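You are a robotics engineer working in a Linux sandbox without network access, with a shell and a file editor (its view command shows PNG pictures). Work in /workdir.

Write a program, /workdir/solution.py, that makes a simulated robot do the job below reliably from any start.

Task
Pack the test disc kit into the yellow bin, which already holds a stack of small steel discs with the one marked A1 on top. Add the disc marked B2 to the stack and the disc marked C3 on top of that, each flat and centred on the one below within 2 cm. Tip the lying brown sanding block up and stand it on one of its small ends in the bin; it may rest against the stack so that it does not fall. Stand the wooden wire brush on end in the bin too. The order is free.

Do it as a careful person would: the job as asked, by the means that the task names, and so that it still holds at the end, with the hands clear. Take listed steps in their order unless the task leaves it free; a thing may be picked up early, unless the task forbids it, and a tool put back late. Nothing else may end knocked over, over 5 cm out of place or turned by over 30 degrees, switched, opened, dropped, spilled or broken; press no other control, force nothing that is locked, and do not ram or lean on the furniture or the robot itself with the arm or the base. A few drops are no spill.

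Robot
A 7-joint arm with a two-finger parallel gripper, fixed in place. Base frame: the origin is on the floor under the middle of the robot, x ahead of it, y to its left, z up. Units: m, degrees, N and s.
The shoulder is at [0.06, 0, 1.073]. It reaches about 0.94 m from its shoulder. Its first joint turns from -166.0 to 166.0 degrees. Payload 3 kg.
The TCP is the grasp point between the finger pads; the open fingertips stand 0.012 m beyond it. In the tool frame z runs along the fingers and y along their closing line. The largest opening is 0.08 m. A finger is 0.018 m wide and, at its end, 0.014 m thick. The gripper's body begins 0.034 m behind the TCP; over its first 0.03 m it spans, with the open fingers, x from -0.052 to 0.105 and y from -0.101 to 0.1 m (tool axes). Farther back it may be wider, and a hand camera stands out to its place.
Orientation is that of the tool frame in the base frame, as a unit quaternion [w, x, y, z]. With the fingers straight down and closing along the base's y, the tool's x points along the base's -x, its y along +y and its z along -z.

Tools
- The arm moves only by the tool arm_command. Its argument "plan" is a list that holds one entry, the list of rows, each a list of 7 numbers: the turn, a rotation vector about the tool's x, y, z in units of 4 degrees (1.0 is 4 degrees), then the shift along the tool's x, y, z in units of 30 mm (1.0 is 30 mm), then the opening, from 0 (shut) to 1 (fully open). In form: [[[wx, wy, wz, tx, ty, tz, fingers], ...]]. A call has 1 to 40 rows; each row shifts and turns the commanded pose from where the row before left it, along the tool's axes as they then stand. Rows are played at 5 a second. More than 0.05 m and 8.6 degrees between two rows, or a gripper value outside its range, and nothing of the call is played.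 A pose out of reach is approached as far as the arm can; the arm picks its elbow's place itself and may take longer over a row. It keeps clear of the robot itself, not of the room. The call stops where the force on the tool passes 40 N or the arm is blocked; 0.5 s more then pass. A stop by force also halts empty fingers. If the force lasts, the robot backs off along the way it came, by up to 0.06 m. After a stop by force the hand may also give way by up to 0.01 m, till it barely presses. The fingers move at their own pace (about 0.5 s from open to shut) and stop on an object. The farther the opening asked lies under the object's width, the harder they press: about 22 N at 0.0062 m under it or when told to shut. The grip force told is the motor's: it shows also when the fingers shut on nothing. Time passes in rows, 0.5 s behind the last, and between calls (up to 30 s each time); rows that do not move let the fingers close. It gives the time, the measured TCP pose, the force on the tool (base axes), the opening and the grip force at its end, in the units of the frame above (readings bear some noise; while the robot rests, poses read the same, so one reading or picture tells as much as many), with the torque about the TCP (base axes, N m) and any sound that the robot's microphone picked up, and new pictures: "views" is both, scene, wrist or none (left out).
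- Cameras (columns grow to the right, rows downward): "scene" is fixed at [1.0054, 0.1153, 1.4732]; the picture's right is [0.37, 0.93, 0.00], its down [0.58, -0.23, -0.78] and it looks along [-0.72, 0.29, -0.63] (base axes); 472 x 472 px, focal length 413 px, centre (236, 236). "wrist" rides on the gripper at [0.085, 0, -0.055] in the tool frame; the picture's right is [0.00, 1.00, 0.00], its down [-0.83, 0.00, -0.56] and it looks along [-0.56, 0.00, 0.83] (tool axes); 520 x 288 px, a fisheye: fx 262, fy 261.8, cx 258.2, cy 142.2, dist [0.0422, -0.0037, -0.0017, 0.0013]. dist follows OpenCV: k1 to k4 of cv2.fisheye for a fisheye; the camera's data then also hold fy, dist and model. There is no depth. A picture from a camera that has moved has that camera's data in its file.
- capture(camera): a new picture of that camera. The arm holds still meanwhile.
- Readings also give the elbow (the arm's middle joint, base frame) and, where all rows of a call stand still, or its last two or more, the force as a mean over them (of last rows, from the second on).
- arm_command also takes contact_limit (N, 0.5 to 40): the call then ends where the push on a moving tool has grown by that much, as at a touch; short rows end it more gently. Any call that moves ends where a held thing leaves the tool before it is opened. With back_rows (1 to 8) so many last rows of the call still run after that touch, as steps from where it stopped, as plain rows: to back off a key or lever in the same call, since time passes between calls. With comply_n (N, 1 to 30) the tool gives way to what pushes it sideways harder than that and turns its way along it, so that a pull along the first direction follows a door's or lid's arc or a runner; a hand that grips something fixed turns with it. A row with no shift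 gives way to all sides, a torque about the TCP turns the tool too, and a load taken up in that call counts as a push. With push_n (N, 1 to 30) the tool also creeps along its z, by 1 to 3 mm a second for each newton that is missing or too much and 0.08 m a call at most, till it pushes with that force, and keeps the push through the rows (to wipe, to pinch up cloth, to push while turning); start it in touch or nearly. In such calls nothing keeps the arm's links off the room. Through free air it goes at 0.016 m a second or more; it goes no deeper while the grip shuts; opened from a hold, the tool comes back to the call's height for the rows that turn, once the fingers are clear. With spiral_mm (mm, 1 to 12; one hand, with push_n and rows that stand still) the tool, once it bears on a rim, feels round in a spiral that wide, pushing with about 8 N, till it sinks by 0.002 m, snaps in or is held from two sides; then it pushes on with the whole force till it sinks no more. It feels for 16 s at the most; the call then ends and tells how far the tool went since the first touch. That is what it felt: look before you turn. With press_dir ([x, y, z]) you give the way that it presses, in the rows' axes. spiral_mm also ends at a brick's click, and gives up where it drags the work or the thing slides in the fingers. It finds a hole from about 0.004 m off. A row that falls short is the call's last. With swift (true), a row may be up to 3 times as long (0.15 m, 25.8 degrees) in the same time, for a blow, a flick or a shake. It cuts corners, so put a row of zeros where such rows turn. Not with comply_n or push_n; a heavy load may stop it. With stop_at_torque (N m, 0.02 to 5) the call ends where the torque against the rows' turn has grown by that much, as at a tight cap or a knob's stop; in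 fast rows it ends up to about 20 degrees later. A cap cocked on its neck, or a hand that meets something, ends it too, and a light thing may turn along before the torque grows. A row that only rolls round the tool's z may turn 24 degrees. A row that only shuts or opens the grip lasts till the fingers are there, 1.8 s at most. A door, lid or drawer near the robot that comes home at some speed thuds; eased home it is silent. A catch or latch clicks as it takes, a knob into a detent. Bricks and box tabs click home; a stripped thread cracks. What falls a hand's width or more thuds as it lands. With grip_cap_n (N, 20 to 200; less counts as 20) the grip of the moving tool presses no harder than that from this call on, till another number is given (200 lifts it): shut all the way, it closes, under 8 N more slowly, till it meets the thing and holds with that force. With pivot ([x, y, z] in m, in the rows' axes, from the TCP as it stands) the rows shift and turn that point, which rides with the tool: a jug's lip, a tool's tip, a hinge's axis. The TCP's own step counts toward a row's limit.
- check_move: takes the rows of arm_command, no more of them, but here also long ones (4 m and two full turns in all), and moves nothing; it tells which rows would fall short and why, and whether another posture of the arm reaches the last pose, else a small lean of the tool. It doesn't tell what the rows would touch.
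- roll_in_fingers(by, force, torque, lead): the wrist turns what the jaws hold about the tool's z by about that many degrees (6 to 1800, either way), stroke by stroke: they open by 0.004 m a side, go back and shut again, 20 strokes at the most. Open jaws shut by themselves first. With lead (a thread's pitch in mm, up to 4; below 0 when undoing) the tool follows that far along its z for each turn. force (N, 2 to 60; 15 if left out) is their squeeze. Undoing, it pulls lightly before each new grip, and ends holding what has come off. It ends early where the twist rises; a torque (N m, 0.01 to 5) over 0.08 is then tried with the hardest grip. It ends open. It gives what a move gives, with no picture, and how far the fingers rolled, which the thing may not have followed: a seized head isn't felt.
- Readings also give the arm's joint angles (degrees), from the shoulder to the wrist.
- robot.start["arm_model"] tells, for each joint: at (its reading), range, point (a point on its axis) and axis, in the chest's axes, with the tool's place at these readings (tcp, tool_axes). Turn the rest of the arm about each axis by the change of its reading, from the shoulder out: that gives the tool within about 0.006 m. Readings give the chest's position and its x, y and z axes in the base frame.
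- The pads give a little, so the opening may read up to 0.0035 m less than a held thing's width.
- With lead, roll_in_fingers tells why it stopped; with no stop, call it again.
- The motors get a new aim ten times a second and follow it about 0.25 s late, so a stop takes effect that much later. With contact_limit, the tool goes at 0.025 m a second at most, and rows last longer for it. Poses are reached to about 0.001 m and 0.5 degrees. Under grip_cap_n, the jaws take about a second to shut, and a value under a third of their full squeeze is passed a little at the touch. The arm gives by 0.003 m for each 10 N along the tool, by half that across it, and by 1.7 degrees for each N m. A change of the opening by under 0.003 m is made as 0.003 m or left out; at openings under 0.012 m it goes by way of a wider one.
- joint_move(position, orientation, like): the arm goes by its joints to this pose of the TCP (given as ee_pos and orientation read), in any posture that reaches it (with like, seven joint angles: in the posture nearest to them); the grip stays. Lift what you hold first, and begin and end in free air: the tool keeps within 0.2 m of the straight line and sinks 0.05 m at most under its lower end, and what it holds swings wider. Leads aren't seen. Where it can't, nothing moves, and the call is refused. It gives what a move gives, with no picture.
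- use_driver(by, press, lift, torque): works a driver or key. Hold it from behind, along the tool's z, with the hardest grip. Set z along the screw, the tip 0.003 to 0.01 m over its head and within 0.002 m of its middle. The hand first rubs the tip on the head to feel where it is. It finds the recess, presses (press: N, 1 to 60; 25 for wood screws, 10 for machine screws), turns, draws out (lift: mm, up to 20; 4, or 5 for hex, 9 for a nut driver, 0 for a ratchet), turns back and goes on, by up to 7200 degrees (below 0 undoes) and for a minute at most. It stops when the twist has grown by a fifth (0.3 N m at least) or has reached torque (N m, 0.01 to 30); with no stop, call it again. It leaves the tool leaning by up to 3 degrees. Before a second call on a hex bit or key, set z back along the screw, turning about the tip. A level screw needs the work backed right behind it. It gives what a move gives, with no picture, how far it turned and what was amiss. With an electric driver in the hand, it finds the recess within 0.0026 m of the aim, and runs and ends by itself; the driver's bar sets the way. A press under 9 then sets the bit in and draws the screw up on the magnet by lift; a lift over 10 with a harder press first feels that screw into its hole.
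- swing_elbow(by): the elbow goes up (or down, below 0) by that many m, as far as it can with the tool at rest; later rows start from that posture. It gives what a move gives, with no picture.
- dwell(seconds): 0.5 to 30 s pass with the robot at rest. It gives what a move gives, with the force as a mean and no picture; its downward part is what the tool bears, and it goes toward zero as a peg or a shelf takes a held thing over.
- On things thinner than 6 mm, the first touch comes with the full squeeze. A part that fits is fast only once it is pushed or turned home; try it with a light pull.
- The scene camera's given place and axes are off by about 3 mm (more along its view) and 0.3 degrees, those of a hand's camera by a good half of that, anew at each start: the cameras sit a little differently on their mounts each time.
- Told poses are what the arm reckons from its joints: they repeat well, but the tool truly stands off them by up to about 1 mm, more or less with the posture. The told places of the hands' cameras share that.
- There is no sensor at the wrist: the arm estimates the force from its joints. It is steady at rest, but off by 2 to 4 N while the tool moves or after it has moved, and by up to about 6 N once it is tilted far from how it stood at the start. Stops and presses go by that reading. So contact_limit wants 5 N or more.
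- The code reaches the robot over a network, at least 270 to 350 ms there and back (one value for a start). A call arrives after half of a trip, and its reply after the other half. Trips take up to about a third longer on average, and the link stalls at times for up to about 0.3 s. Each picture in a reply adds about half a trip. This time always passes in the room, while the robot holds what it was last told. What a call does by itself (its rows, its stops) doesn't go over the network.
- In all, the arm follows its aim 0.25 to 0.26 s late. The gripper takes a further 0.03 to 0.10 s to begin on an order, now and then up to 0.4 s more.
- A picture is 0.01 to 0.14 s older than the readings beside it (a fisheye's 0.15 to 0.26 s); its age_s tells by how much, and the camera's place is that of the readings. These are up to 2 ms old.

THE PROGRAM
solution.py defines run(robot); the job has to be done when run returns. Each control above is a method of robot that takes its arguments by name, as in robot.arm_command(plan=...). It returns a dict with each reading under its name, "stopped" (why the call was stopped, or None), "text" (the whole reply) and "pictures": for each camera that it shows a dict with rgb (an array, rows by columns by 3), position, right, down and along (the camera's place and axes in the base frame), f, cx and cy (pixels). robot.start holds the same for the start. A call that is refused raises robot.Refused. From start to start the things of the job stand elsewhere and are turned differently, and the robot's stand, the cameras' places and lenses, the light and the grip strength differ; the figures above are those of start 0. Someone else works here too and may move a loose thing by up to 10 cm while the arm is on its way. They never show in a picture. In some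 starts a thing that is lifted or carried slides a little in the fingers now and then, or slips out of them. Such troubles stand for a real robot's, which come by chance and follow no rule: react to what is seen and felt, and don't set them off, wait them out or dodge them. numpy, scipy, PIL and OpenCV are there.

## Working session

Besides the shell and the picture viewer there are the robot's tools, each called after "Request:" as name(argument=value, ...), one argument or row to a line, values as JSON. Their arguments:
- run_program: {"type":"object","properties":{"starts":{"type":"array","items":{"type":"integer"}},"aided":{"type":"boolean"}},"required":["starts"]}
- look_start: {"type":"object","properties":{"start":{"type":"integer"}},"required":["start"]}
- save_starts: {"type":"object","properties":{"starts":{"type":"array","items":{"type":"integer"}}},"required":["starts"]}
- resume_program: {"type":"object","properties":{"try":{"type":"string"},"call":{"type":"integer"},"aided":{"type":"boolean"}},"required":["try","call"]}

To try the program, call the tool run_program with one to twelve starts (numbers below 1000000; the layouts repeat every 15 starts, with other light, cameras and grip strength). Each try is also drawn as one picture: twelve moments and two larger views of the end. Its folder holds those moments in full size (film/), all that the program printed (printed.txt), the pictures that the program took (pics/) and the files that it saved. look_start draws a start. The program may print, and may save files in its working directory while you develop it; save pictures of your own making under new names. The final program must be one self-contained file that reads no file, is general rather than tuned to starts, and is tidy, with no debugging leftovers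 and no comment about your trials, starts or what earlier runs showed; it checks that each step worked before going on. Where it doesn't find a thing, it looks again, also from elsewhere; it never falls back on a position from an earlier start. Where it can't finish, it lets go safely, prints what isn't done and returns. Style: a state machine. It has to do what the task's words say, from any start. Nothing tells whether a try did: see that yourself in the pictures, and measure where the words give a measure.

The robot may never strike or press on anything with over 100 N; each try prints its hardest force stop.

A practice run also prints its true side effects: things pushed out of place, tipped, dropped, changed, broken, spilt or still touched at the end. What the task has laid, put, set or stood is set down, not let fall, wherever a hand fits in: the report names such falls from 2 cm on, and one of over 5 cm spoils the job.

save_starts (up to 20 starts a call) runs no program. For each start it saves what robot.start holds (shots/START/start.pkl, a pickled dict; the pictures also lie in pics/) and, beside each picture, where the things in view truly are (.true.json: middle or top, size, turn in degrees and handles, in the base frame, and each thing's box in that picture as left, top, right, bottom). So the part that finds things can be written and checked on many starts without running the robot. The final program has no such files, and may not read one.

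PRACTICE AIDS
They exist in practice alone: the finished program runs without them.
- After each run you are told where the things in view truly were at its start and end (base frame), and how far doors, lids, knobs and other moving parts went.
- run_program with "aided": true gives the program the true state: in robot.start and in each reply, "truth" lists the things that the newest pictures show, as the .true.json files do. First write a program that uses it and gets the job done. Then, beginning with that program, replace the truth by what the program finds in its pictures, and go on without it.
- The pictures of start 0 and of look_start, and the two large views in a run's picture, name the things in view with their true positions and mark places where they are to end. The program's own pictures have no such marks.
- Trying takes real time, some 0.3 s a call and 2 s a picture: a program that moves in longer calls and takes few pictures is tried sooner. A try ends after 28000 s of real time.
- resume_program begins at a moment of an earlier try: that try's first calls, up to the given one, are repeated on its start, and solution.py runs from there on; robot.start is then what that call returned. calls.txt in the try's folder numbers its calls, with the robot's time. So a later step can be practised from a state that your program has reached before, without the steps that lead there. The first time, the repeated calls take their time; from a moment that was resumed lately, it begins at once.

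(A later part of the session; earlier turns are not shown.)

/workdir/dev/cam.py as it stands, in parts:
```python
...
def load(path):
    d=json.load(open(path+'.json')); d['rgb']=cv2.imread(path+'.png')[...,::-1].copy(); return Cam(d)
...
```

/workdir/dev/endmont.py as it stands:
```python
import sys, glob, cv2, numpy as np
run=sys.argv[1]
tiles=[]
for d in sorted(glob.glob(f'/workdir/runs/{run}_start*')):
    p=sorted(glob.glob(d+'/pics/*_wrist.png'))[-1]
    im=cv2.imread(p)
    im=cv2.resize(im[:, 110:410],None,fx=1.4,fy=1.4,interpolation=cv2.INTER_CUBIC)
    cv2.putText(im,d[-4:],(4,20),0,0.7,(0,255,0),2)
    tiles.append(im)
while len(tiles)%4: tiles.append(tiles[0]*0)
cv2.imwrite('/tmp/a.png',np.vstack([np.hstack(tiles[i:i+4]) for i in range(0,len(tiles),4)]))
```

View /tmp/a.png

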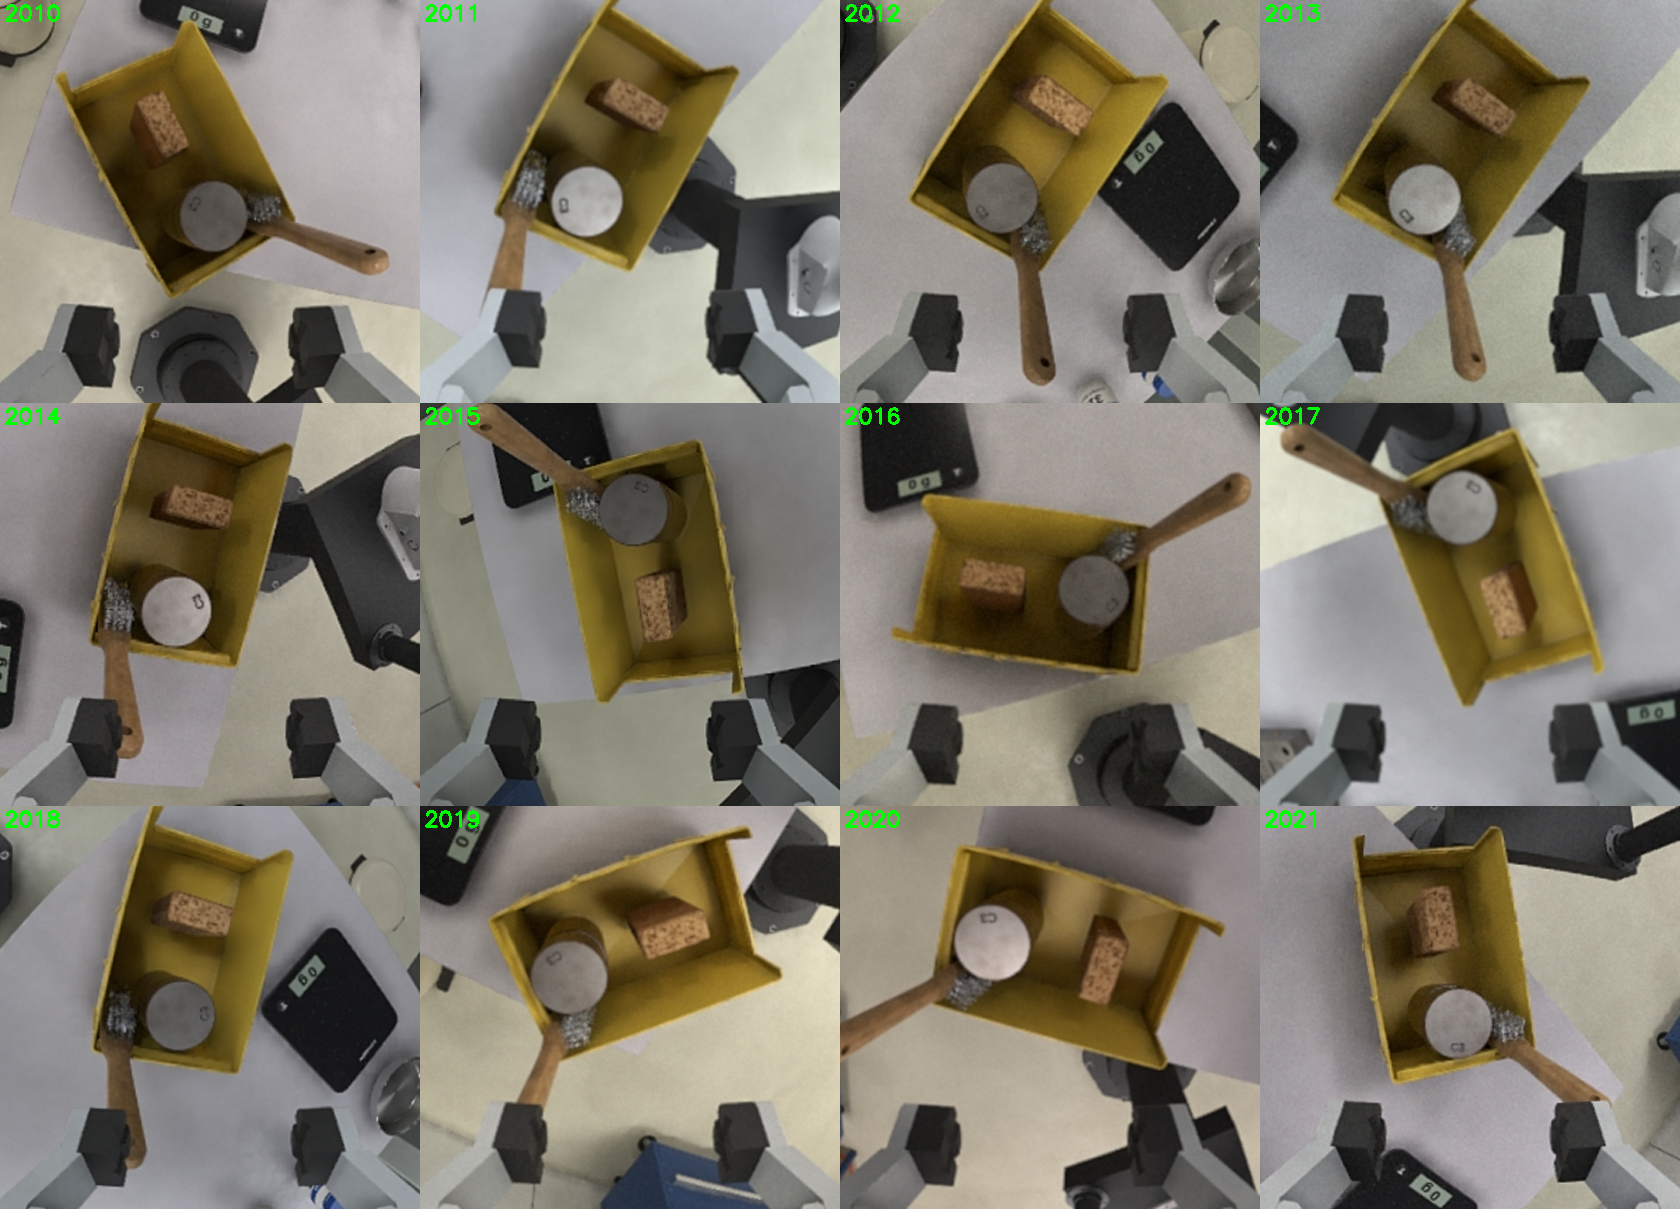

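Request:
run_program(
  starts=[2022,2023,2024,3012,3013,3014,3001,3003,3005,3007,3009,3010],
  aided=false,
)

```text
start 2022: the program ran to its end; ended at 339 s after 171 calls; force stops 0; side effects: none; picture: runs/032_start2022/film.png
truly, at the start (base frame, m): steel test disc middle [0.551, 0.478, 0.81], turned -130.0 degrees; steel test disc middle [0.283, 0.469, 0.874], turned 132.0 degrees; steel test disc middle [0.548, 0.323, 0.81], turned 34.0 degrees; sanding block middle [0.427, 0.378, 0.815], turned -106.0 degrees; parts bin middle [0.237, 0.521, 0.862], turned -138.0 degrees; wire brush middle [0.626, 0.527, 0.82], turned -42.0 degrees; steel test disc middle [0.283, 0.469, 0.854], turned 132.0 degrees; steel test disc middle [0.283, 0.469, 0.834], turned 132.0 degrees; steel test disc middle [0.283, 0.469, 0.814], turned 132.0 degrees
truly, at the end (base frame, m): steel test disc middle [0.283, 0.471, 0.894], turned -85.0 degrees; steel test disc middle [0.283, 0.469, 0.874], turned 132.0 degrees; steel test disc middle [0.281, 0.472, 0.914], turned 92.0 degrees; sanding block middle [0.216, 0.544, 0.859], turned -51.0 degrees; parts bin middle [0.237, 0.521, 0.862], turned -138.0 degrees; wire brush middle [0.266, 0.413, 0.937], turned 134.0 degrees; steel test disc middle [0.283, 0.469, 0.854], turned 132.0 degrees; steel test disc middle [0.283, 0.469, 0.834], turned 132.0 degrees; steel test disc middle [0.283, 0.469, 0.814], turned 132.0 degrees; kitchen scale tare button middle [0.324, 0.671, 0.819], slid to -0.0 (shut 0.0, open 0.002)
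truly, parts that move: kitchen scale tare button slides from 0 (shut) to 2 (open) mm: -0 at the start, -0 to -0 on the way, -0 at the end
C3: not between the fingers
The kit is packed.

start 2023: the program ran to its end; ended at 315 s after 155 calls; force stops 0; side effects: none; picture: runs/032_start2023/film.png
truly, at the start (base frame, m): steel test disc middle [0.614, 0.43, 0.81], turned -111.0 degrees; steel test disc middle [0.198, 0.511, 0.874], turned -21.0 degrees; steel test disc middle [0.42, 0.684, 0.81], turned 121.0 degrees; sanding block middle [0.44, 0.342, 0.815], turned -95.0 degrees; parts bin middle [0.264, 0.486, 0.862], turned 69.0 degrees; wire brush middle [0.626, 0.598, 0.82], turned -42.0 degrees; steel test disc middle [0.198, 0.511, 0.854], turned -21.0 degrees; steel test disc middle [0.198, 0.511, 0.834], turned -21.0 degrees; steel test disc middle [0.198, 0.511, 0.814], turned -21.0 degrees
truly, at the end (base frame, m): steel test disc middle [0.198, 0.512, 0.894], turned -81.0 degrees; steel test disc middle [0.198, 0.511, 0.874], turned -21.0 degrees; steel test disc middle [0.197, 0.512, 0.914], turned 136.0 degrees; sanding block middle [0.292, 0.475, 0.859], turned 154.0 degrees; parts bin middle [0.264, 0.486, 0.862], turned 69.0 degrees; wire brush middle [0.153, 0.475, 0.937], turned -18.0 degrees; steel test disc middle [0.198, 0.511, 0.854], turned -21.0 degrees; steel test disc middle [0.198, 0.511, 0.834], turned -21.0 degrees; steel test disc middle [0.198, 0.511, 0.814], turned -21.0 degrees; kitchen scale tare button middle [0.324, 0.742, 0.819], slid to -0.0 (shut 0.0, open 0.002)
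truly, parts that move: kitchen scale tare button slides from 0 (shut) to 2 (open) mm: -0 at the start, -0 to -0 on the way, -0 at the end
The kit is packed.

start 2024: the program ran to its end; ended at 301 s after 155 calls; force stops 0; side effects: none; picture: runs/032_start2024/film.png
truly, at the start (base frame, m): steel test disc middle [0.578, 0.421, 0.81], turned 74.0 degrees; steel test disc middle [0.3, 0.366, 0.874], turned 94.0 degrees; steel test disc middle [0.391, 0.658, 0.81], turned 60.0 degrees; sanding block middle [0.509, 0.308, 0.815], turned -148.0 degrees; parts bin middle [0.295, 0.436, 0.862], turned -176.0 degrees; wire brush middle [0.579, 0.537, 0.82], turned -45.0 degrees; steel test disc middle [0.3, 0.366, 0.854], turned 94.0 degrees; steel test disc middle [0.3, 0.366, 0.834], turned 94.0 degrees; steel test disc middle [0.3, 0.366, 0.814], turned 94.0 degrees
truly, at the end (base frame, m): steel test disc middle [0.301, 0.366, 0.894], turned 119.0 degrees; steel test disc middle [0.3, 0.366, 0.874], turned 94.0 degrees; steel test disc middle [0.302, 0.368, 0.914], turned 30.0 degrees; sanding block middle [0.293, 0.466, 0.859], turned 92.0 degrees; parts bin middle [0.295, 0.436, 0.862], turned -176.0 degrees; wire brush middle [0.251, 0.332, 0.936], turned 98.0 degrees; steel test disc middle [0.3, 0.366, 0.854], turned 94.0 degrees; steel test disc middle [0.3, 0.366, 0.834], turned 94.0 degrees; steel test disc middle [0.3, 0.366, 0.814], turned 94.0 degrees
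truly, parts that move: kitchen scale tare button slides from 0 (shut) to 2 (open) mm: -0 at the start, -0 to -0 on the way, -0 at the end
The kit is packed.

start 3012: the program ran to its end; ended at 309 s after 156 calls; force stops 0; side effects: none; picture: runs/032_start3012/film.png
truly, at the start (base frame, m): steel test disc middle [0.551, 0.477, 0.81], turned -130.0 degrees; steel test disc middle [0.284, 0.469, 0.874], turned 132.0 degrees; steel test disc middle [0.548, 0.323, 0.81], turned 34.0 degrees; sanding block middle [0.427, 0.378, 0.815], turned -106.0 degrees; parts bin middle [0.237, 0.521, 0.862], turned -138.0 degrees; wire brush middle [0.626, 0.527, 0.82], turned -42.0 degrees
truly, at the end (base frame, m): steel test disc middle [0.283, 0.471, 0.894], turned -85.0 degrees; steel test disc middle [0.284, 0.469, 0.874], turned 132.0 degrees; steel test disc middle [0.281, 0.473, 0.914], turned 49.0 degrees; sanding block middle [0.216, 0.545, 0.859], turned -51.0 degrees; parts bin middle [0.237, 0.521, 0.862], turned -138.0 degrees; wire brush middle [0.265, 0.412, 0.936], turned 133.0 degrees; steel test disc middle [0.284, 0.469, 0.854], turned 132.0 degrees; steel test disc middle [0.284, 0.469, 0.834], turned 132.0 degrees; steel test disc middle [0.284, 0.469, 0.814], turned 132.0 degrees; kitchen scale tare button middle [0.325, 0.671, 0.819], slid to -0.0 (shut 0.0, open 0.002)
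truly, parts that move: kitchen scale tare button slides from 0 (shut) to 2 (open) mm: -0 at the start, -0 to -0 on the way, -0 at the end
The kit is packed.

start 3013: the program ran to its end; ended at 318 s after 155 calls; force stops 0; side effects: none; picture: runs/032_start3013/film.png
truly, at the start (base frame, m): steel test disc middle [0.614, 0.43, 0.81], turned -111.0 degrees; steel test disc middle [0.198, 0.511, 0.874], turned -21.0 degrees; steel test disc middle [0.421, 0.684, 0.81], turned 121.0 degrees; sanding block middle [0.44, 0.342, 0.815], turned -95.0 degrees; parts bin middle [0.264, 0.486, 0.862], turned 69.0 degrees; wire brush middle [0.626, 0.598, 0.82], turned -42.0 degrees; steel test disc middle [0.198, 0.511, 0.854], turned -21.0 degrees; steel test disc middle [0.198, 0.511, 0.834], turned -21.0 degrees; steel test disc middle [0.198, 0.511, 0.814], turned -21.0 degrees
truly, at the end (base frame, m): steel test disc middle [0.198, 0.512, 0.894], turned -81.0 degrees; steel test disc middle [0.198, 0.511, 0.874], turned -21.0 degrees; steel test disc middle [0.197, 0.513, 0.914], turned 152.0 degrees; sanding block middle [0.293, 0.475, 0.859], turned 154.0 degrees; parts bin middle [0.264, 0.486, 0.862], turned 69.0 degrees; wire brush middle [0.152, 0.475, 0.937], turned -24.0 degrees; steel test disc middle [0.198, 0.511, 0.854], turned -21.0 degrees; steel test disc middle [0.198, 0.511, 0.834], turned -21.0 degrees; steel test disc middle [0.198, 0.511, 0.814], turned -21.0 degrees; kitchen scale tare button middle [0.325, 0.742, 0.819], slid to -0.0 (shut 0.0, open 0.002)
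truly, parts that move: kitchen scale tare button slides from 0 (shut) to 2 (open) mm: -0 at the start, -0 to -0 on the way, -0 at the end; mould cleaner bottle trigger turns from 0 (shut) to 20 (open) degrees: -0 at the start, -0 to -0 on the way, -0 at the end
The kit is packed.

start 3014: the program ran to its end; ended at 298 s after 155 calls; force stops 0; side effects: none; picture: runs/032_start3014/film.png
truly, at the start (base frame, m): steel test disc middle [0.578, 0.421, 0.81], turned 74.0 degrees; steel test disc middle [0.3, 0.367, 0.874], turned 94.0 degrees; steel test disc middle [0.391, 0.658, 0.81], turned 60.0 degrees; sanding block middle [0.509, 0.309, 0.815], turned -148.0 degrees; parts bin middle [0.295, 0.436, 0.862], turned -176.0 degrees; wire brush middle [0.579, 0.537, 0.82], turned -45.0 degrees
truly, at the end (base frame, m): steel test disc middle [0.301, 0.366, 0.894], turned 119.0 degrees; steel test disc middle [0.3, 0.367, 0.874], turned 94.0 degrees; steel test disc middle [0.301, 0.366, 0.914], turned 30.0 degrees; sanding block middle [0.292, 0.467, 0.859], turned 98.0 degrees; parts bin middle [0.295, 0.436, 0.862], turned -176.0 degrees; wire brush middle [0.355, 0.34, 0.936], turned 91.0 degrees; steel test disc middle [0.3, 0.367, 0.854], turned 94.0 degrees; steel test disc middle [0.3, 0.367, 0.834], turned 94.0 degrees; steel test disc middle [0.3, 0.367, 0.814], turned 94.0 degrees
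truly, parts that move: kitchen scale tare button slides from 0 (shut) to 2 (open) mm: -0 at the start, -0 to -0 on the way, -0 at the end; mould cleaner bottle trigger turns from 0 (shut) to 20 (open) degrees: -0 at the start, -0 to -0 on the way, -0 at the end
The kit is packed.

start 3001: the program ran to its end; ended at 310 s after 161 calls; force stops 0; side effects: none; picture: runs/032_start3001/film.png
truly, at the start (base frame, m): steel test disc middle [0.553, 0.393, 0.81], turned -88.0 degrees; steel test disc middle [0.247, 0.505, 0.874], turned -30.0 degrees; steel test disc middle [0.421, 0.593, 0.81], turned -101.0 degrees; sanding block middle [0.427, 0.273, 0.815], turned 175.0 degrees; parts bin middle [0.308, 0.47, 0.862], turned 60.0 degrees; wire brush middle [0.643, 0.569, 0.82], turned 142.0 degrees; steel test disc middle [0.247, 0.505, 0.854], turned -30.0 degrees; steel test disc middle [0.247, 0.505, 0.834], turned -30.0 degrees; steel test disc middle [0.247, 0.505, 0.814], turned -30.0 degrees
truly, at the end (base frame, m): steel test disc middle [0.246, 0.505, 0.894], turned 62.0 degrees; steel test disc middle [0.247, 0.505, 0.874], turned -30.0 degrees; steel test disc middle [0.246, 0.505, 0.914], turned 169.0 degrees; sanding block middle [0.332, 0.453, 0.859], turned -33.0 degrees; parts bin middle [0.308, 0.47, 0.862], turned 60.0 degrees; wire brush middle [0.246, 0.564, 0.937], turned -29.0 degrees; steel test disc middle [0.247, 0.505, 0.854], turned -30.0 degrees; steel test disc middle [0.247, 0.505, 0.834], turned -30.0 degrees; steel test disc middle [0.247, 0.505, 0.814], turned -30.0 degrees; kitchen scale tare button middle [0.36, 0.706, 0.819], slid to -0.0 (shut 0.0, open 0.002)
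truly, parts that move: kitchen scale tare button slides from 0 (shut) to 2 (open) mm: -0 at the start, -0 to -0 on the way, -0 at the end; mould cleaner bottle trigger turns from 0 (shut) to 20 (open) degrees: -0 at the start, -0 to -0 on the way, -0 at the end
The kit is packed.

start 3003: the program ran to its end; ended at 298 s after 155 calls; force stops 0; side effects: none; picture: runs/032_start3003/film.png
truly, at the start (base frame, m): steel test disc middle [0.561, 0.408, 0.81], turned -159.0 degrees; steel test disc middle [0.207, 0.51, 0.874], turned -35.0 degrees; steel test disc middle [0.388, 0.578, 0.81], turned -82.0 degrees; sanding block middle [0.527, 0.166, 0.815], turned -8.0 degrees; parts bin middle [0.264, 0.47, 0.862], turned 55.0 degrees; wire brush middle [0.555, 0.527, 0.82], turned -42.0 degrees; steel test disc middle [0.207, 0.51, 0.854], turned -35.0 degrees; kitchen scale tare button middle [0.254, 0.671, 0.819], slid to -0.0 (shut 0.0, open 0.002)
truly, at the end (base frame, m): steel test disc middle [0.206, 0.51, 0.894], turned -114.0 degrees; steel test disc middle [0.207, 0.51, 0.874], turned -35.0 degrees; steel test disc middle [0.206, 0.51, 0.914], turned -142.0 degrees; sanding block middle [0.29, 0.45, 0.859], turned -38.0 degrees; parts bin middle [0.264, 0.47, 0.862], turned 55.0 degrees; wire brush middle [0.211, 0.568, 0.937], turned -36.0 degrees; steel test disc middle [0.207, 0.51, 0.854], turned -35.0 degrees; steel test disc middle [0.207, 0.51, 0.834], turned -35.0 degrees; steel test disc middle [0.207, 0.51, 0.814], turned -35.0 degrees; kitchen scale tare button middle [0.254, 0.671, 0.819], slid to -0.0 (shut 0.0, open 0.002); kitchen scale middle [0.275, 0.771, 0.809], turned -45.0 degrees
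truly, parts that move: kitchen scale tare button slides from 0 (shut) to 2 (open) mm: -0 at the start, -0 to -0 on the way, -0 at the end; mould cleaner bottle trigger turns from 0 (shut) to 20 (open) degrees: -0 at the start, -0 to -0 on the way, -0 at the end
The kit is packed.

start 3005: the program ran to its end; ended at 335 s after 170 calls; force stops 0; side effects: none; picture: runs/032_start3005/film.png
truly, at the start (base frame, m): steel test disc middle [0.499, 0.301, 0.81], turned 52.0 degrees; steel test disc middle [0.238, 0.558, 0.874], turned -138.0 degrees; steel test disc middle [0.431, 0.727, 0.81], turned 37.0 degrees; sanding block middle [0.404, 0.182, 0.815], turned 95.0 degrees; parts bin middle [0.185, 0.512, 0.862], turned -48.0 degrees; wire brush middle [0.549, 0.472, 0.82], turned -45.0 degrees; steel test disc middle [0.238, 0.558, 0.854], turned -138.0 degrees; steel test disc middle [0.237, 0.558, 0.834], turned -138.0 degrees; steel test disc middle [0.237, 0.558, 0.814], turned -138.0 degrees
truly, at the end (base frame, m): steel test disc middle [0.238, 0.558, 0.894], turned 50.0 degrees; steel test disc middle [0.238, 0.559, 0.874], turned -138.0 degrees; steel test disc middle [0.238, 0.558, 0.914], turned 52.0 degrees; sanding block middle [0.162, 0.492, 0.859], turned 44.0 degrees; parts bin middle [0.185, 0.512, 0.862], turned -48.0 degrees; wire brush middle [0.226, 0.617, 0.937], turned -134.0 degrees; steel test disc middle [0.238, 0.558, 0.854], turned -138.0 degrees; steel test disc middle [0.237, 0.558, 0.834], turned -138.0 degrees; steel test disc middle [0.237, 0.558, 0.814], turned -138.0 degrees; kitchen scale tare button middle [0.254, 0.671, 0.819], slid to -0.0 (shut 0.0, open 0.002)
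truly, parts that move: kitchen scale tare button slides from 0 (shut) to 2 (open) mm: -0 at the start, -0 to -0 on the way, -0 at the end
B2: not between the fingers
The kit is packed.

start 3007: the program ran to its end; ended at 355 s after 179 calls; force stops 0; side effects: none; picture: runs/032_start3007/film.png
truly, at the start (base frame, m): steel test disc middle [0.564, 0.29, 0.81], turned 99.0 degrees; steel test disc middle [0.115, 0.47, 0.874], turned 52.0 degrees; steel test disc middle [0.466, 0.537, 0.81], turned -122.0 degrees; sanding block middle [0.245, 0.39, 0.815], turned 56.0 degrees; parts bin middle [0.158, 0.525, 0.862], turned 142.0 degrees; wire brush middle [0.52, 0.635, 0.82], turned -49.0 degrees
truly, at the end (base frame, m): steel test disc middle [0.115, 0.469, 0.894], turned 129.0 degrees; steel test disc middle [0.115, 0.47, 0.874], turned 52.0 degrees; steel test disc middle [0.116, 0.468, 0.914], turned -77.0 degrees; sanding block middle [0.176, 0.548, 0.859], turned -133.0 degrees; parts bin middle [0.158, 0.525, 0.862], turned 142.0 degrees; wire brush middle [0.055, 0.479, 0.937], turned 48.0 degrees; steel test disc middle [0.115, 0.47, 0.854], turned 52.0 degrees; steel test disc middle [0.115, 0.47, 0.834], turned 52.0 degrees; steel test disc middle [0.115, 0.47, 0.814], turned 52.0 degrees; kitchen scale tare button middle [0.254, 0.742, 0.819], slid to -0.0 (shut 0.0, open 0.002)
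truly, parts that move: kitchen scale tare button slides from 0 (shut) to 2 (open) mm: -0 at the start, -0 to -0 on the way, -0 at the end; mould cleaner bottle trigger turns from 0 (shut) to 20 (open) degrees: -0 at the start, -0 to -0 on the way, -0 at the end
block: drawn into the open
The kit is packed.

start 3009: the program ran to its end; ended at 345 s after 172 calls; force stops 0; side effects: none; picture: runs/032_start3009/film.png
truly, at the start (base frame, m): steel test disc middle [0.571, -0.021, 0.81], turned -84.0 degrees; steel test disc middle [0.539, 0.409, 0.874], turned -130.0 degrees; steel test disc middle [0.709, 0.176, 0.81], turned 92.0 degrees; sanding block middle [0.483, -0.14, 0.815], turned 89.0 degrees; parts bin middle [0.493, 0.356, 0.862], turned -40.0 degrees; wire brush middle [0.758, -0.062, 0.82], turned -79.0 degrees; steel test disc middle [0.538, 0.409, 0.854], turned -130.0 degrees; steel test disc middle [0.538, 0.409, 0.834], turned -130.0 degrees; steel test disc middle [0.538, 0.409, 0.814], turned -130.0 degrees
truly, at the end (base frame, m): steel test disc middle [0.539, 0.412, 0.894], turned -99.0 degrees; steel test disc middle [0.539, 0.409, 0.874], turned -130.0 degrees; steel test disc middle [0.54, 0.413, 0.914], turned 62.0 degrees; sanding block middle [0.473, 0.334, 0.859], turned -119.0 degrees; parts bin middle [0.493, 0.356, 0.862], turned -40.0 degrees; wire brush middle [0.518, 0.467, 0.937], turned -133.0 degrees; steel test disc middle [0.539, 0.409, 0.854], turned -130.0 degrees; steel test disc middle [0.538, 0.409, 0.834], turned -130.0 degrees; steel test disc middle [0.538, 0.409, 0.814], turned -130.0 degrees; kitchen scale tare button middle [0.704, 0.295, 0.819], slid to -0.0 (shut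 0.0, open 0.002); kitchen scale middle [0.79, 0.35, 0.809], turned -90.0 degrees
truly, parts that move: kitchen scale tare button slides from 0 (shut) to 2 (open) mm: -0 at the start, -0 to -0 on the way, -0 at the end
brush: could not get at it, or it has moved
The kit is packed.

start 3010: the program ran to its end; ended at 315 s after 155 calls; force stops 0; side effects: none; picture: runs/032_start3010/film.png
truly, at the start (base frame, m): steel test disc middle [0.505, 0.328, 0.81], turned -159.0 degrees; steel test disc middle [0.02, 0.717, 0.874], turned -45.0 degrees; steel test disc middle [0.303, 0.484, 0.81], turned 140.0 degrees; sanding block middle [0.44, 0.176, 0.815], turned 124.0 degrees; parts bin middle [0.069, 0.668, 0.862], turned 45.0 degrees; wire brush middle [0.486, 0.714, 0.82], turned -25.0 degrees
truly, at the end (base frame, m): steel test disc middle [0.021, 0.716, 0.894], turned -39.0 degrees; steel test disc middle [0.02, 0.717, 0.874], turned -45.0 degrees; steel test disc middle [0.022, 0.717, 0.914], turned 169.0 degrees; sanding block middle [0.091, 0.646, 0.859], turned -43.0 degrees; parts bin middle [0.069, 0.668, 0.862], turned 45.0 degrees; wire brush middle [-0.036, 0.703, 0.937], turned -41.0 degrees; steel test disc middle [0.02, 0.717, 0.854], turned -45.0 degrees; steel test disc middle [0.02, 0.717, 0.834], turned -45.0 degrees; steel test disc middle [0.02, 0.717, 0.814], turned -45.0 degrees; kitchen scale tare button middle [0.254, 0.742, 0.819], slid to -0.0 (shut 0.0, open 0.002); kitchen scale middle [0.275, 0.842, 0.809], turned -45.0 degrees
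truly, parts that move: kitchen scale tare button slides from 0 (shut) to 2 (open) mm: -0 at the start, -0 to -0 on the way, -0 at the end
The kit is packed.
```

```bash
cd /workdir && python dev/endmont.py 032 && cmp solution.py runs/032_start3010/solution.py && echo same && head -c 1500 runs/032_start2022/calls.txt && cat dev/calls.py
```

```text
same
1 0.2 s capture
2 3.0 s joint_move
3 3.4 s capture
4 8.6 s joint_move
5 9.0 s capture
6 12.9 s joint_move
7 13.2 s capture
8 19.4 s joint_move
9 19.8 s capture
10 21.9 s joint_move
11 22.3 s capture
12 26.4 s joint_move
13 26.8 s capture
14 28.7 s joint_move
15 29.0 s capture
16 31.5 s joint_move
17 31.9 s capture
18 35.8 s arm_command
19 38.7 s joint_move
20 44.7 s arm_command
21 45.1 s capture
22 48.9 s arm_command
23 49.2 s capture
24 52.3 s arm_command
25 54.7 s arm_command
26 55.1 s capture
27 55.9 s check_move
28 58.9 s arm_command
29 59.3 s capture
30 60.6 s arm_command
31 63.5 s arm_command
32 65.7 s arm_command
33 67.9 s arm_command
34 69.6 s arm_command
35 69.9 s check_move
36 71.2 s arm_command
37 73.7 s joint_move
38 74.0 s capture
39 76.7 s joint_move
40 77.0 s capture
41 79.5 s joint_move
42 79.8 s capture
43 82.3 s joint_move
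44 82.7 s capture
45 84.7 s joint_move
46 85.0 s capture
47 87.3 s joint_move
48 87.6 s capture
49 92.5 s arm_command
50 94.8 s joint_move
51 100.8 s arm_command
52 101.2 s capture
53 105.2 s arm_command
54 105.5 s capture
55 107.5 s arm_command
56 107.8 s check_move
57 109.7 s arm_command
58 111.6 s joint_move
59 112.0 s capture
60 114.1 s joint_move
61 114.4 s capture
62 116.5 s joint_move
63 116.9 s capture
64 120.3 s arm_command
65 122.4 s joint_move
66 128.5 s arm_command
67 128.8 s capture
68 132.8 s arm_command
69 133.2 s capture
70 136.2 s arm_command
71 138.7 s arm_command
72 139.1 s capture
73 139.7 s check_move
74 143.0 s arm_coimport sys; sys.path.insert(0,'/workdir/dev')
from replay import *
import re
r=Replay(sys.argv[1])
for i in range(int(sys.argv[2]),int(sys.argv[3])):
    n,k,x=r.log[i]
    if isinstance(x,str): print(i,n,'REFUSED',x); continue
    odd=[l[:230] for l in x['text'].splitlines() if re.match('out of|the forearm|heard|would',l)]
    print(i,n,{a:b for a,b in k.items() if a not in('plan','position','orientation','like')},len(k.get('plan',[[]])[0]),*[x[a] for a in('ee_pos','force','gripper_width','joint angles') if a in x],(x['stopped'] or '')[:30],*odd)
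```

View /tmp/a.png

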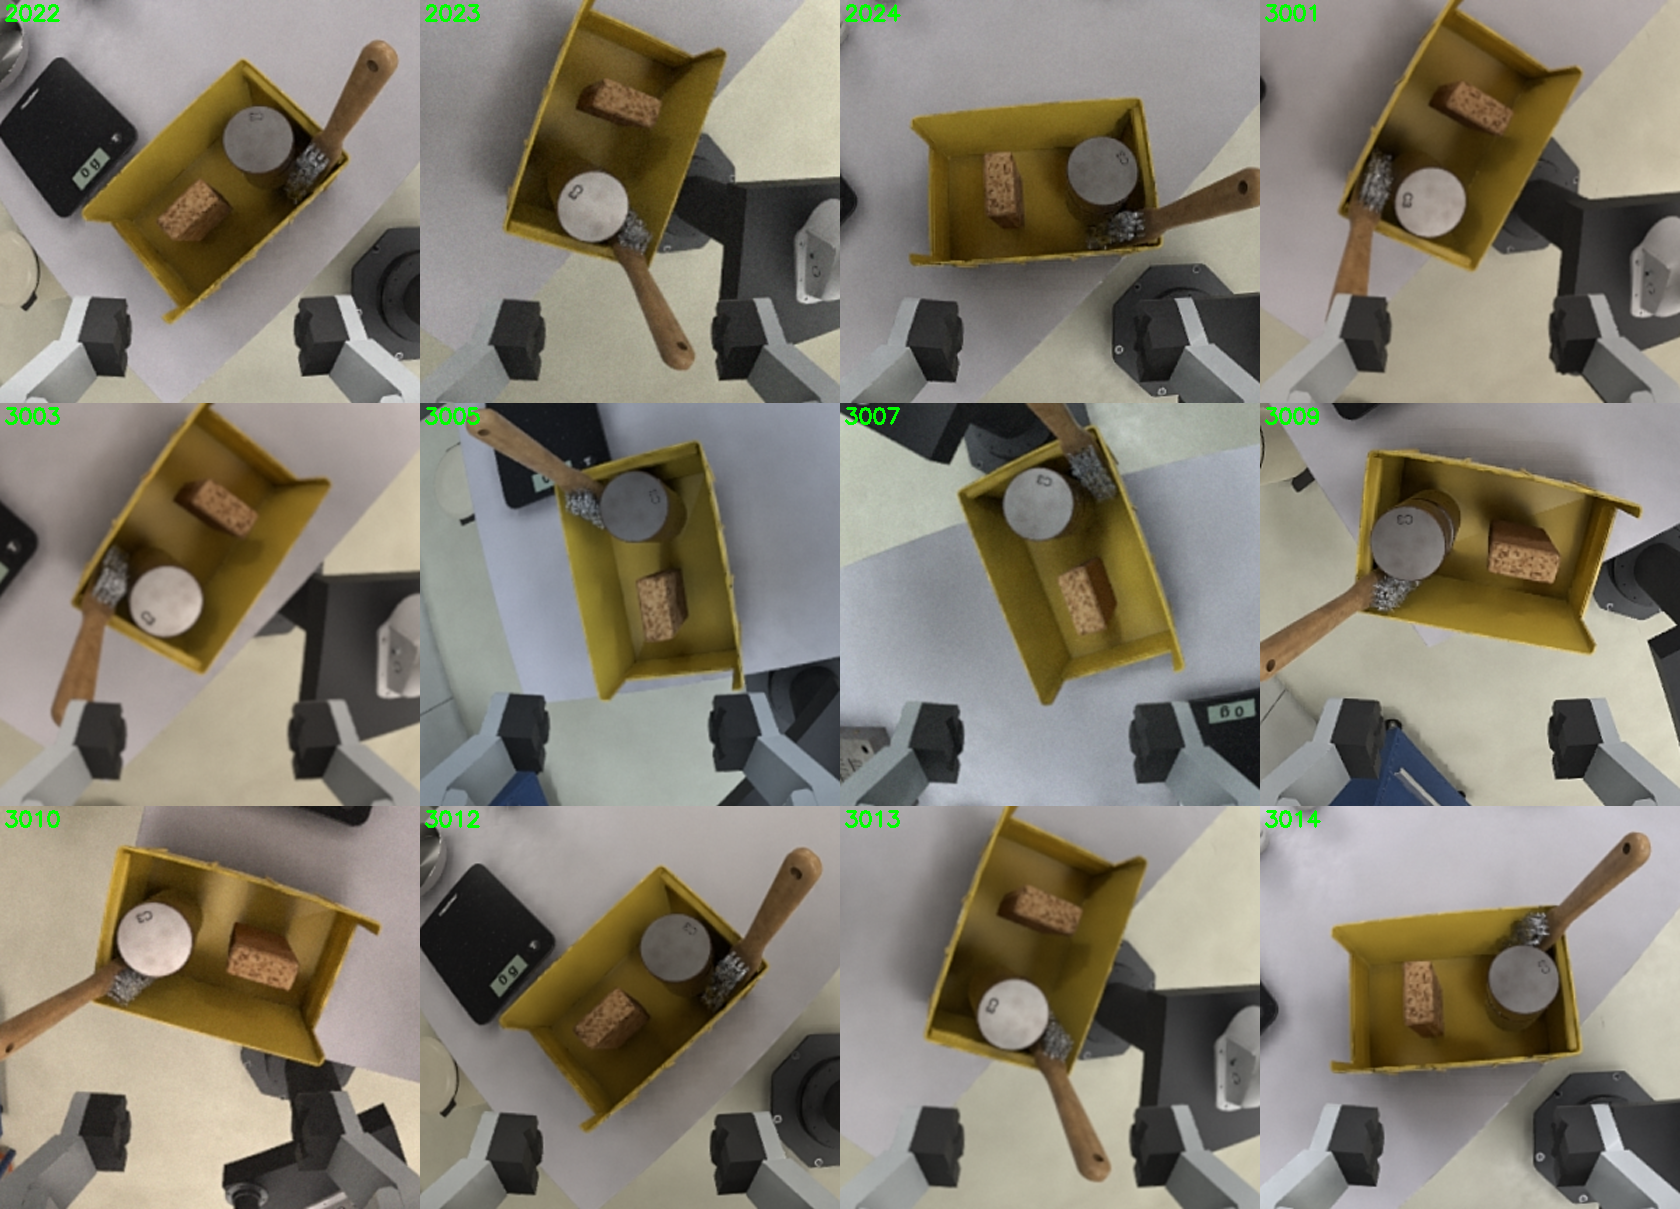

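```bash
cd /workdir && cat > dev/retry.py <<'EOF'
import sys, glob, cv2, numpy as np, json
sys.path.insert(0,'/workdir')
for d in ['031_start2013','031_start2015','031_start2018','031_start2020','032_start2022','032_start3005','032_start3009']:
    ps=sorted(glob.glob(f'runs/{d}/pics/*_wrist.json'))
    out=[]
    for k,p in enumerate(ps):
        j=json.load(open(p))
        pos=j.get('position')
        out.append((k,p[-14:-11],np.round(pos,2).tolist()))
    print(d,len(ps),[o for o in out if o[2][2]<1.0])
EOF
python dev/retry.py
```

```text
031_start2013 56 [(10, '029', [0.5, 0.35, 0.94]), (16, '050', [0.44, 0.36, 0.93]), (17, '052', [0.43, 0.36, 0.87]), (25, '086', [0.45, 0.64, 0.94]), (26, '088', [0.45, 0.64, 0.87]), (34, '120', [0.5, 0.17, 0.96]), (35, '123', [0.54, 0.17, 0.91]), (37, '130', [0.54, 0.22, 0.99]), (42, '152', [0.41, 0.22, 0.95]), (50, '183', [0.41, 0.66, 0.95]), (51, '186', [0.41, 0.66, 0.89])]
031_start2015 61 [(9, '028', [0.41, 0.3, 0.93]), (10, '030', [0.41, 0.3, 0.87]), (19, '068', [0.46, 0.78, 0.95]), (25, '088', [0.45, 0.62, 0.93]), (26, '090', [0.45, 0.62, 0.87]), (34, '122', [0.49, 0.19, 0.96]), (35, '125', [0.49, 0.19, 0.91]), (39, '143', [0.42, 0.26, 0.96]), (40, '145', [0.42, 0.22, 0.92]), (47, '174', [0.32, 0.23, 0.95]), (55, '205', [0.53, 0.49, 0.95]), (56, '207', [0.53, 0.49, 0.89])]
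031_start2018 56 [(10, '029', [0.66, 0.49, 0.94]), (16, '050', [0.65, 0.36, 0.94]), (17, '052', [0.66, 0.36, 0.89]), (25, '087', [0.52, 0.6, 0.9]), (26, '089', [0.51, 0.62, 0.85]), (27, '093', [0.51, 0.62, 0.99]), (28, '096', [0.4, 0.55, 0.99]), (34, '122', [0.5, 0.36, 0.96]), (35, '124', [0.46, 0.37, 0.92]), (42, '153', [0.4, 0.42, 0.95]), (50, '184', [0.72, 0.4, 0.94]), (51, '187', [0.73, 0.42, 0.89])]
031_start2020 58 [(12, '036', [0.41, 0.3, 0.92]), (13, '038', [0.42, 0.3, 0.86]), (17, '056', [0.64, 0.23, 0.92]), (18, '058', [0.63, 0.23, 0.86]), (26, '092', [0.33, 0.4, 0.93]), (27, '094', [0.33, 0.4, 0.87]), (35, '126', [0.53, 0.05, 0.89]), (36, '129', [0.51, 0.07, 0.83]), (37, '132', [0.51, 0.07, 0.98]), (43, '158', [0.36, 0.22, 0.95]), (51, '189', [0.45, 0.7, 0.94]), (52, '192', [0.45, 0.71, 0.89])]
032_start2022 55 [(9, '027', [0.51, 0.4, 0.93]), (10, '029', [0.51, 0.41, 0.87]), (19, '067', [0.61, 0.27, 0.94]), (20, '069', [0.61, 0.27, 0.87]), (24, '086', [0.48, 0.18, 0.94]), (25, '088', [0.48, 0.18, 0.87]), (33, '121', [0.41, 0.33, 0.96]), (34, '123', [0.42, 0.37, 0.92]), (41, '154', [0.54, 0.39, 0.95]), (49, '185', [0.59, 0.52, 0.94]), (50, '187', [0.6, 0.54, 0.89])]
032_start3005 55 [(10, '029', [0.42, 0.3, 0.93]), (11, '031', [0.42, 0.3, 0.87]), (15, '048', [0.39, 0.37, 0.93]), (16, '050', [0.39, 0.37, 0.87]), (24, '084', [0.33, 0.7, 0.92]), (25, '086', [0.34, 0.7, 0.86]), (33, '118', [0.4, 0.23, 0.96]), (34, '121', [0.4, 0.19, 0.92]), (41, '150', [0.33, 0.23, 0.95]), (49, '181', [0.53, 0.49, 0.95]), (50, '183', [0.53, 0.49, 0.89])]
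032_start3009 56 [(9, '028', [0.57, -0.1, 0.94]), (10, '030', [0.57, -0.1, 0.87]), (19, '067', [0.67, 0.1, 0.93]), (20, '069', [0.67, 0.1, 0.87]), (28, '102', [0.48, -0.3, 0.89]), (29, '105', [0.48, -0.27, 0.83]), (30, '108', [0.48, -0.27, 0.98]), (36, '134', [0.43, -0.01, 0.95]), (44, '166', [0.72, 0.13, 0.95]), (50, '185', [0.77, 0.04, 0.95]), (51, '188', [0.77, 0.04, 0.89])]
```

```bash
cd /workdir && cat > dev/retry.py <<'EOF'
import glob, cv2, numpy as np
cases=[('031_start2013',(9,10)),('031_start2015',(18,19)),('031_start2018',(9,10)),('031_start2020',(12,13)),('032_start2022',(19,20)),('032_start3005',(10,11)),('032_start3009',(43,44))]
rows=[]
for d,ks in cases:
    ps=sorted(glob.glob(f'runs/{d}/pics/*_wrist.png'))
    t=[cv2.resize(cv2.imread(ps[k]),None,fx=.75,fy=.75,interpolation=cv2.INTER_AREA) for k in ks]
    cv2.putText(t[0],d[-4:],(4,20),0,0.7,(0,255,0),2)
    rows.append(np.hstack(t))
rows.append(rows[0]*0)
cv2.imwrite('/tmp/a.png',np.vstack([np.hstack(rows[i:i+2]) for i in range(0,8,2)]))
EOF
python dev/retry.py
```

```text
(no output)
```

View /tmp/a.png

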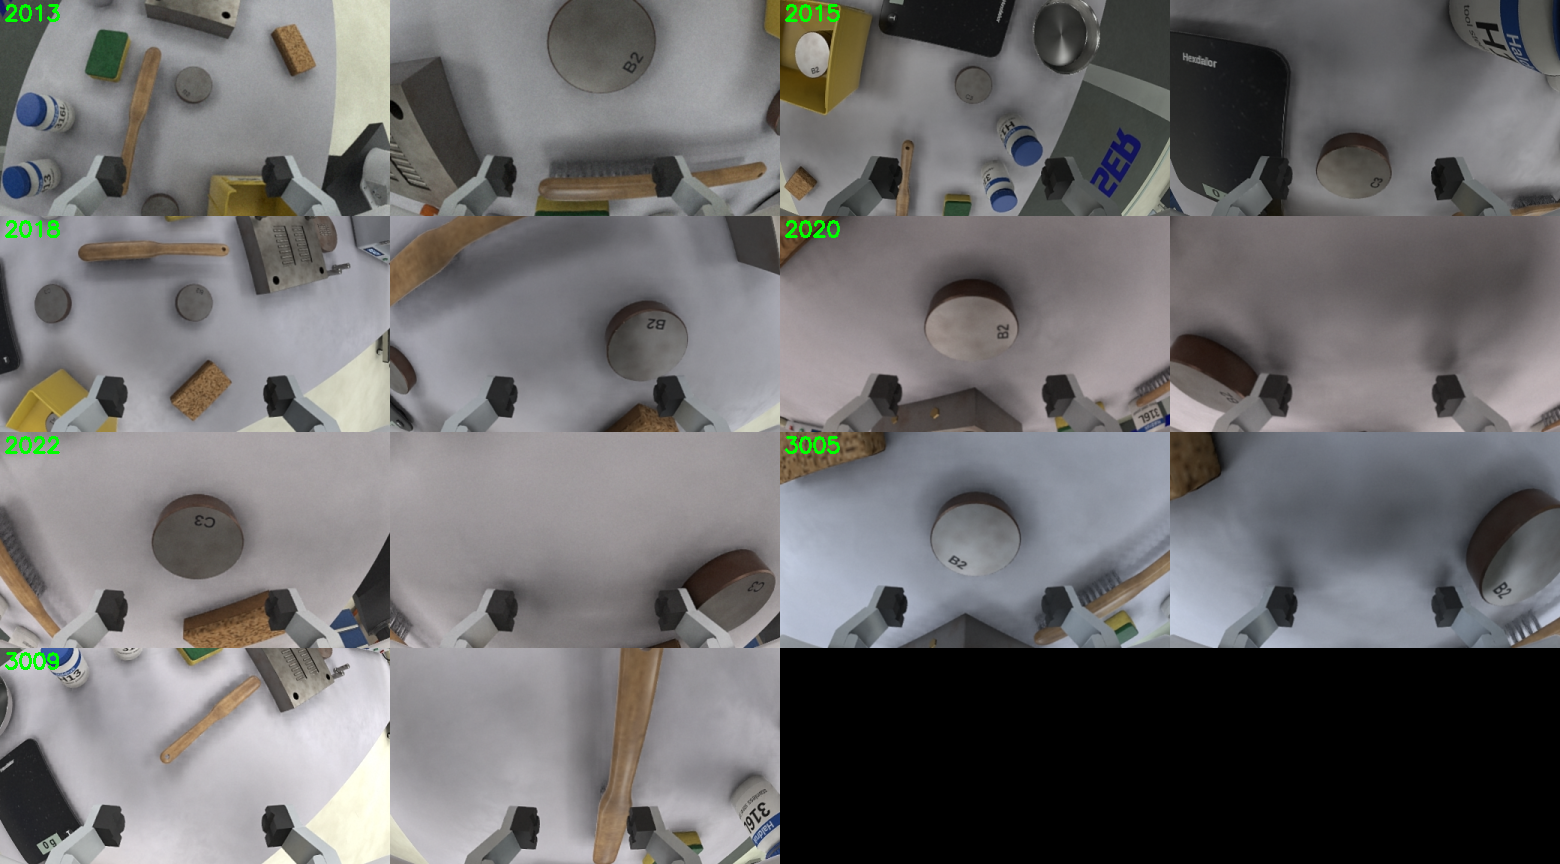

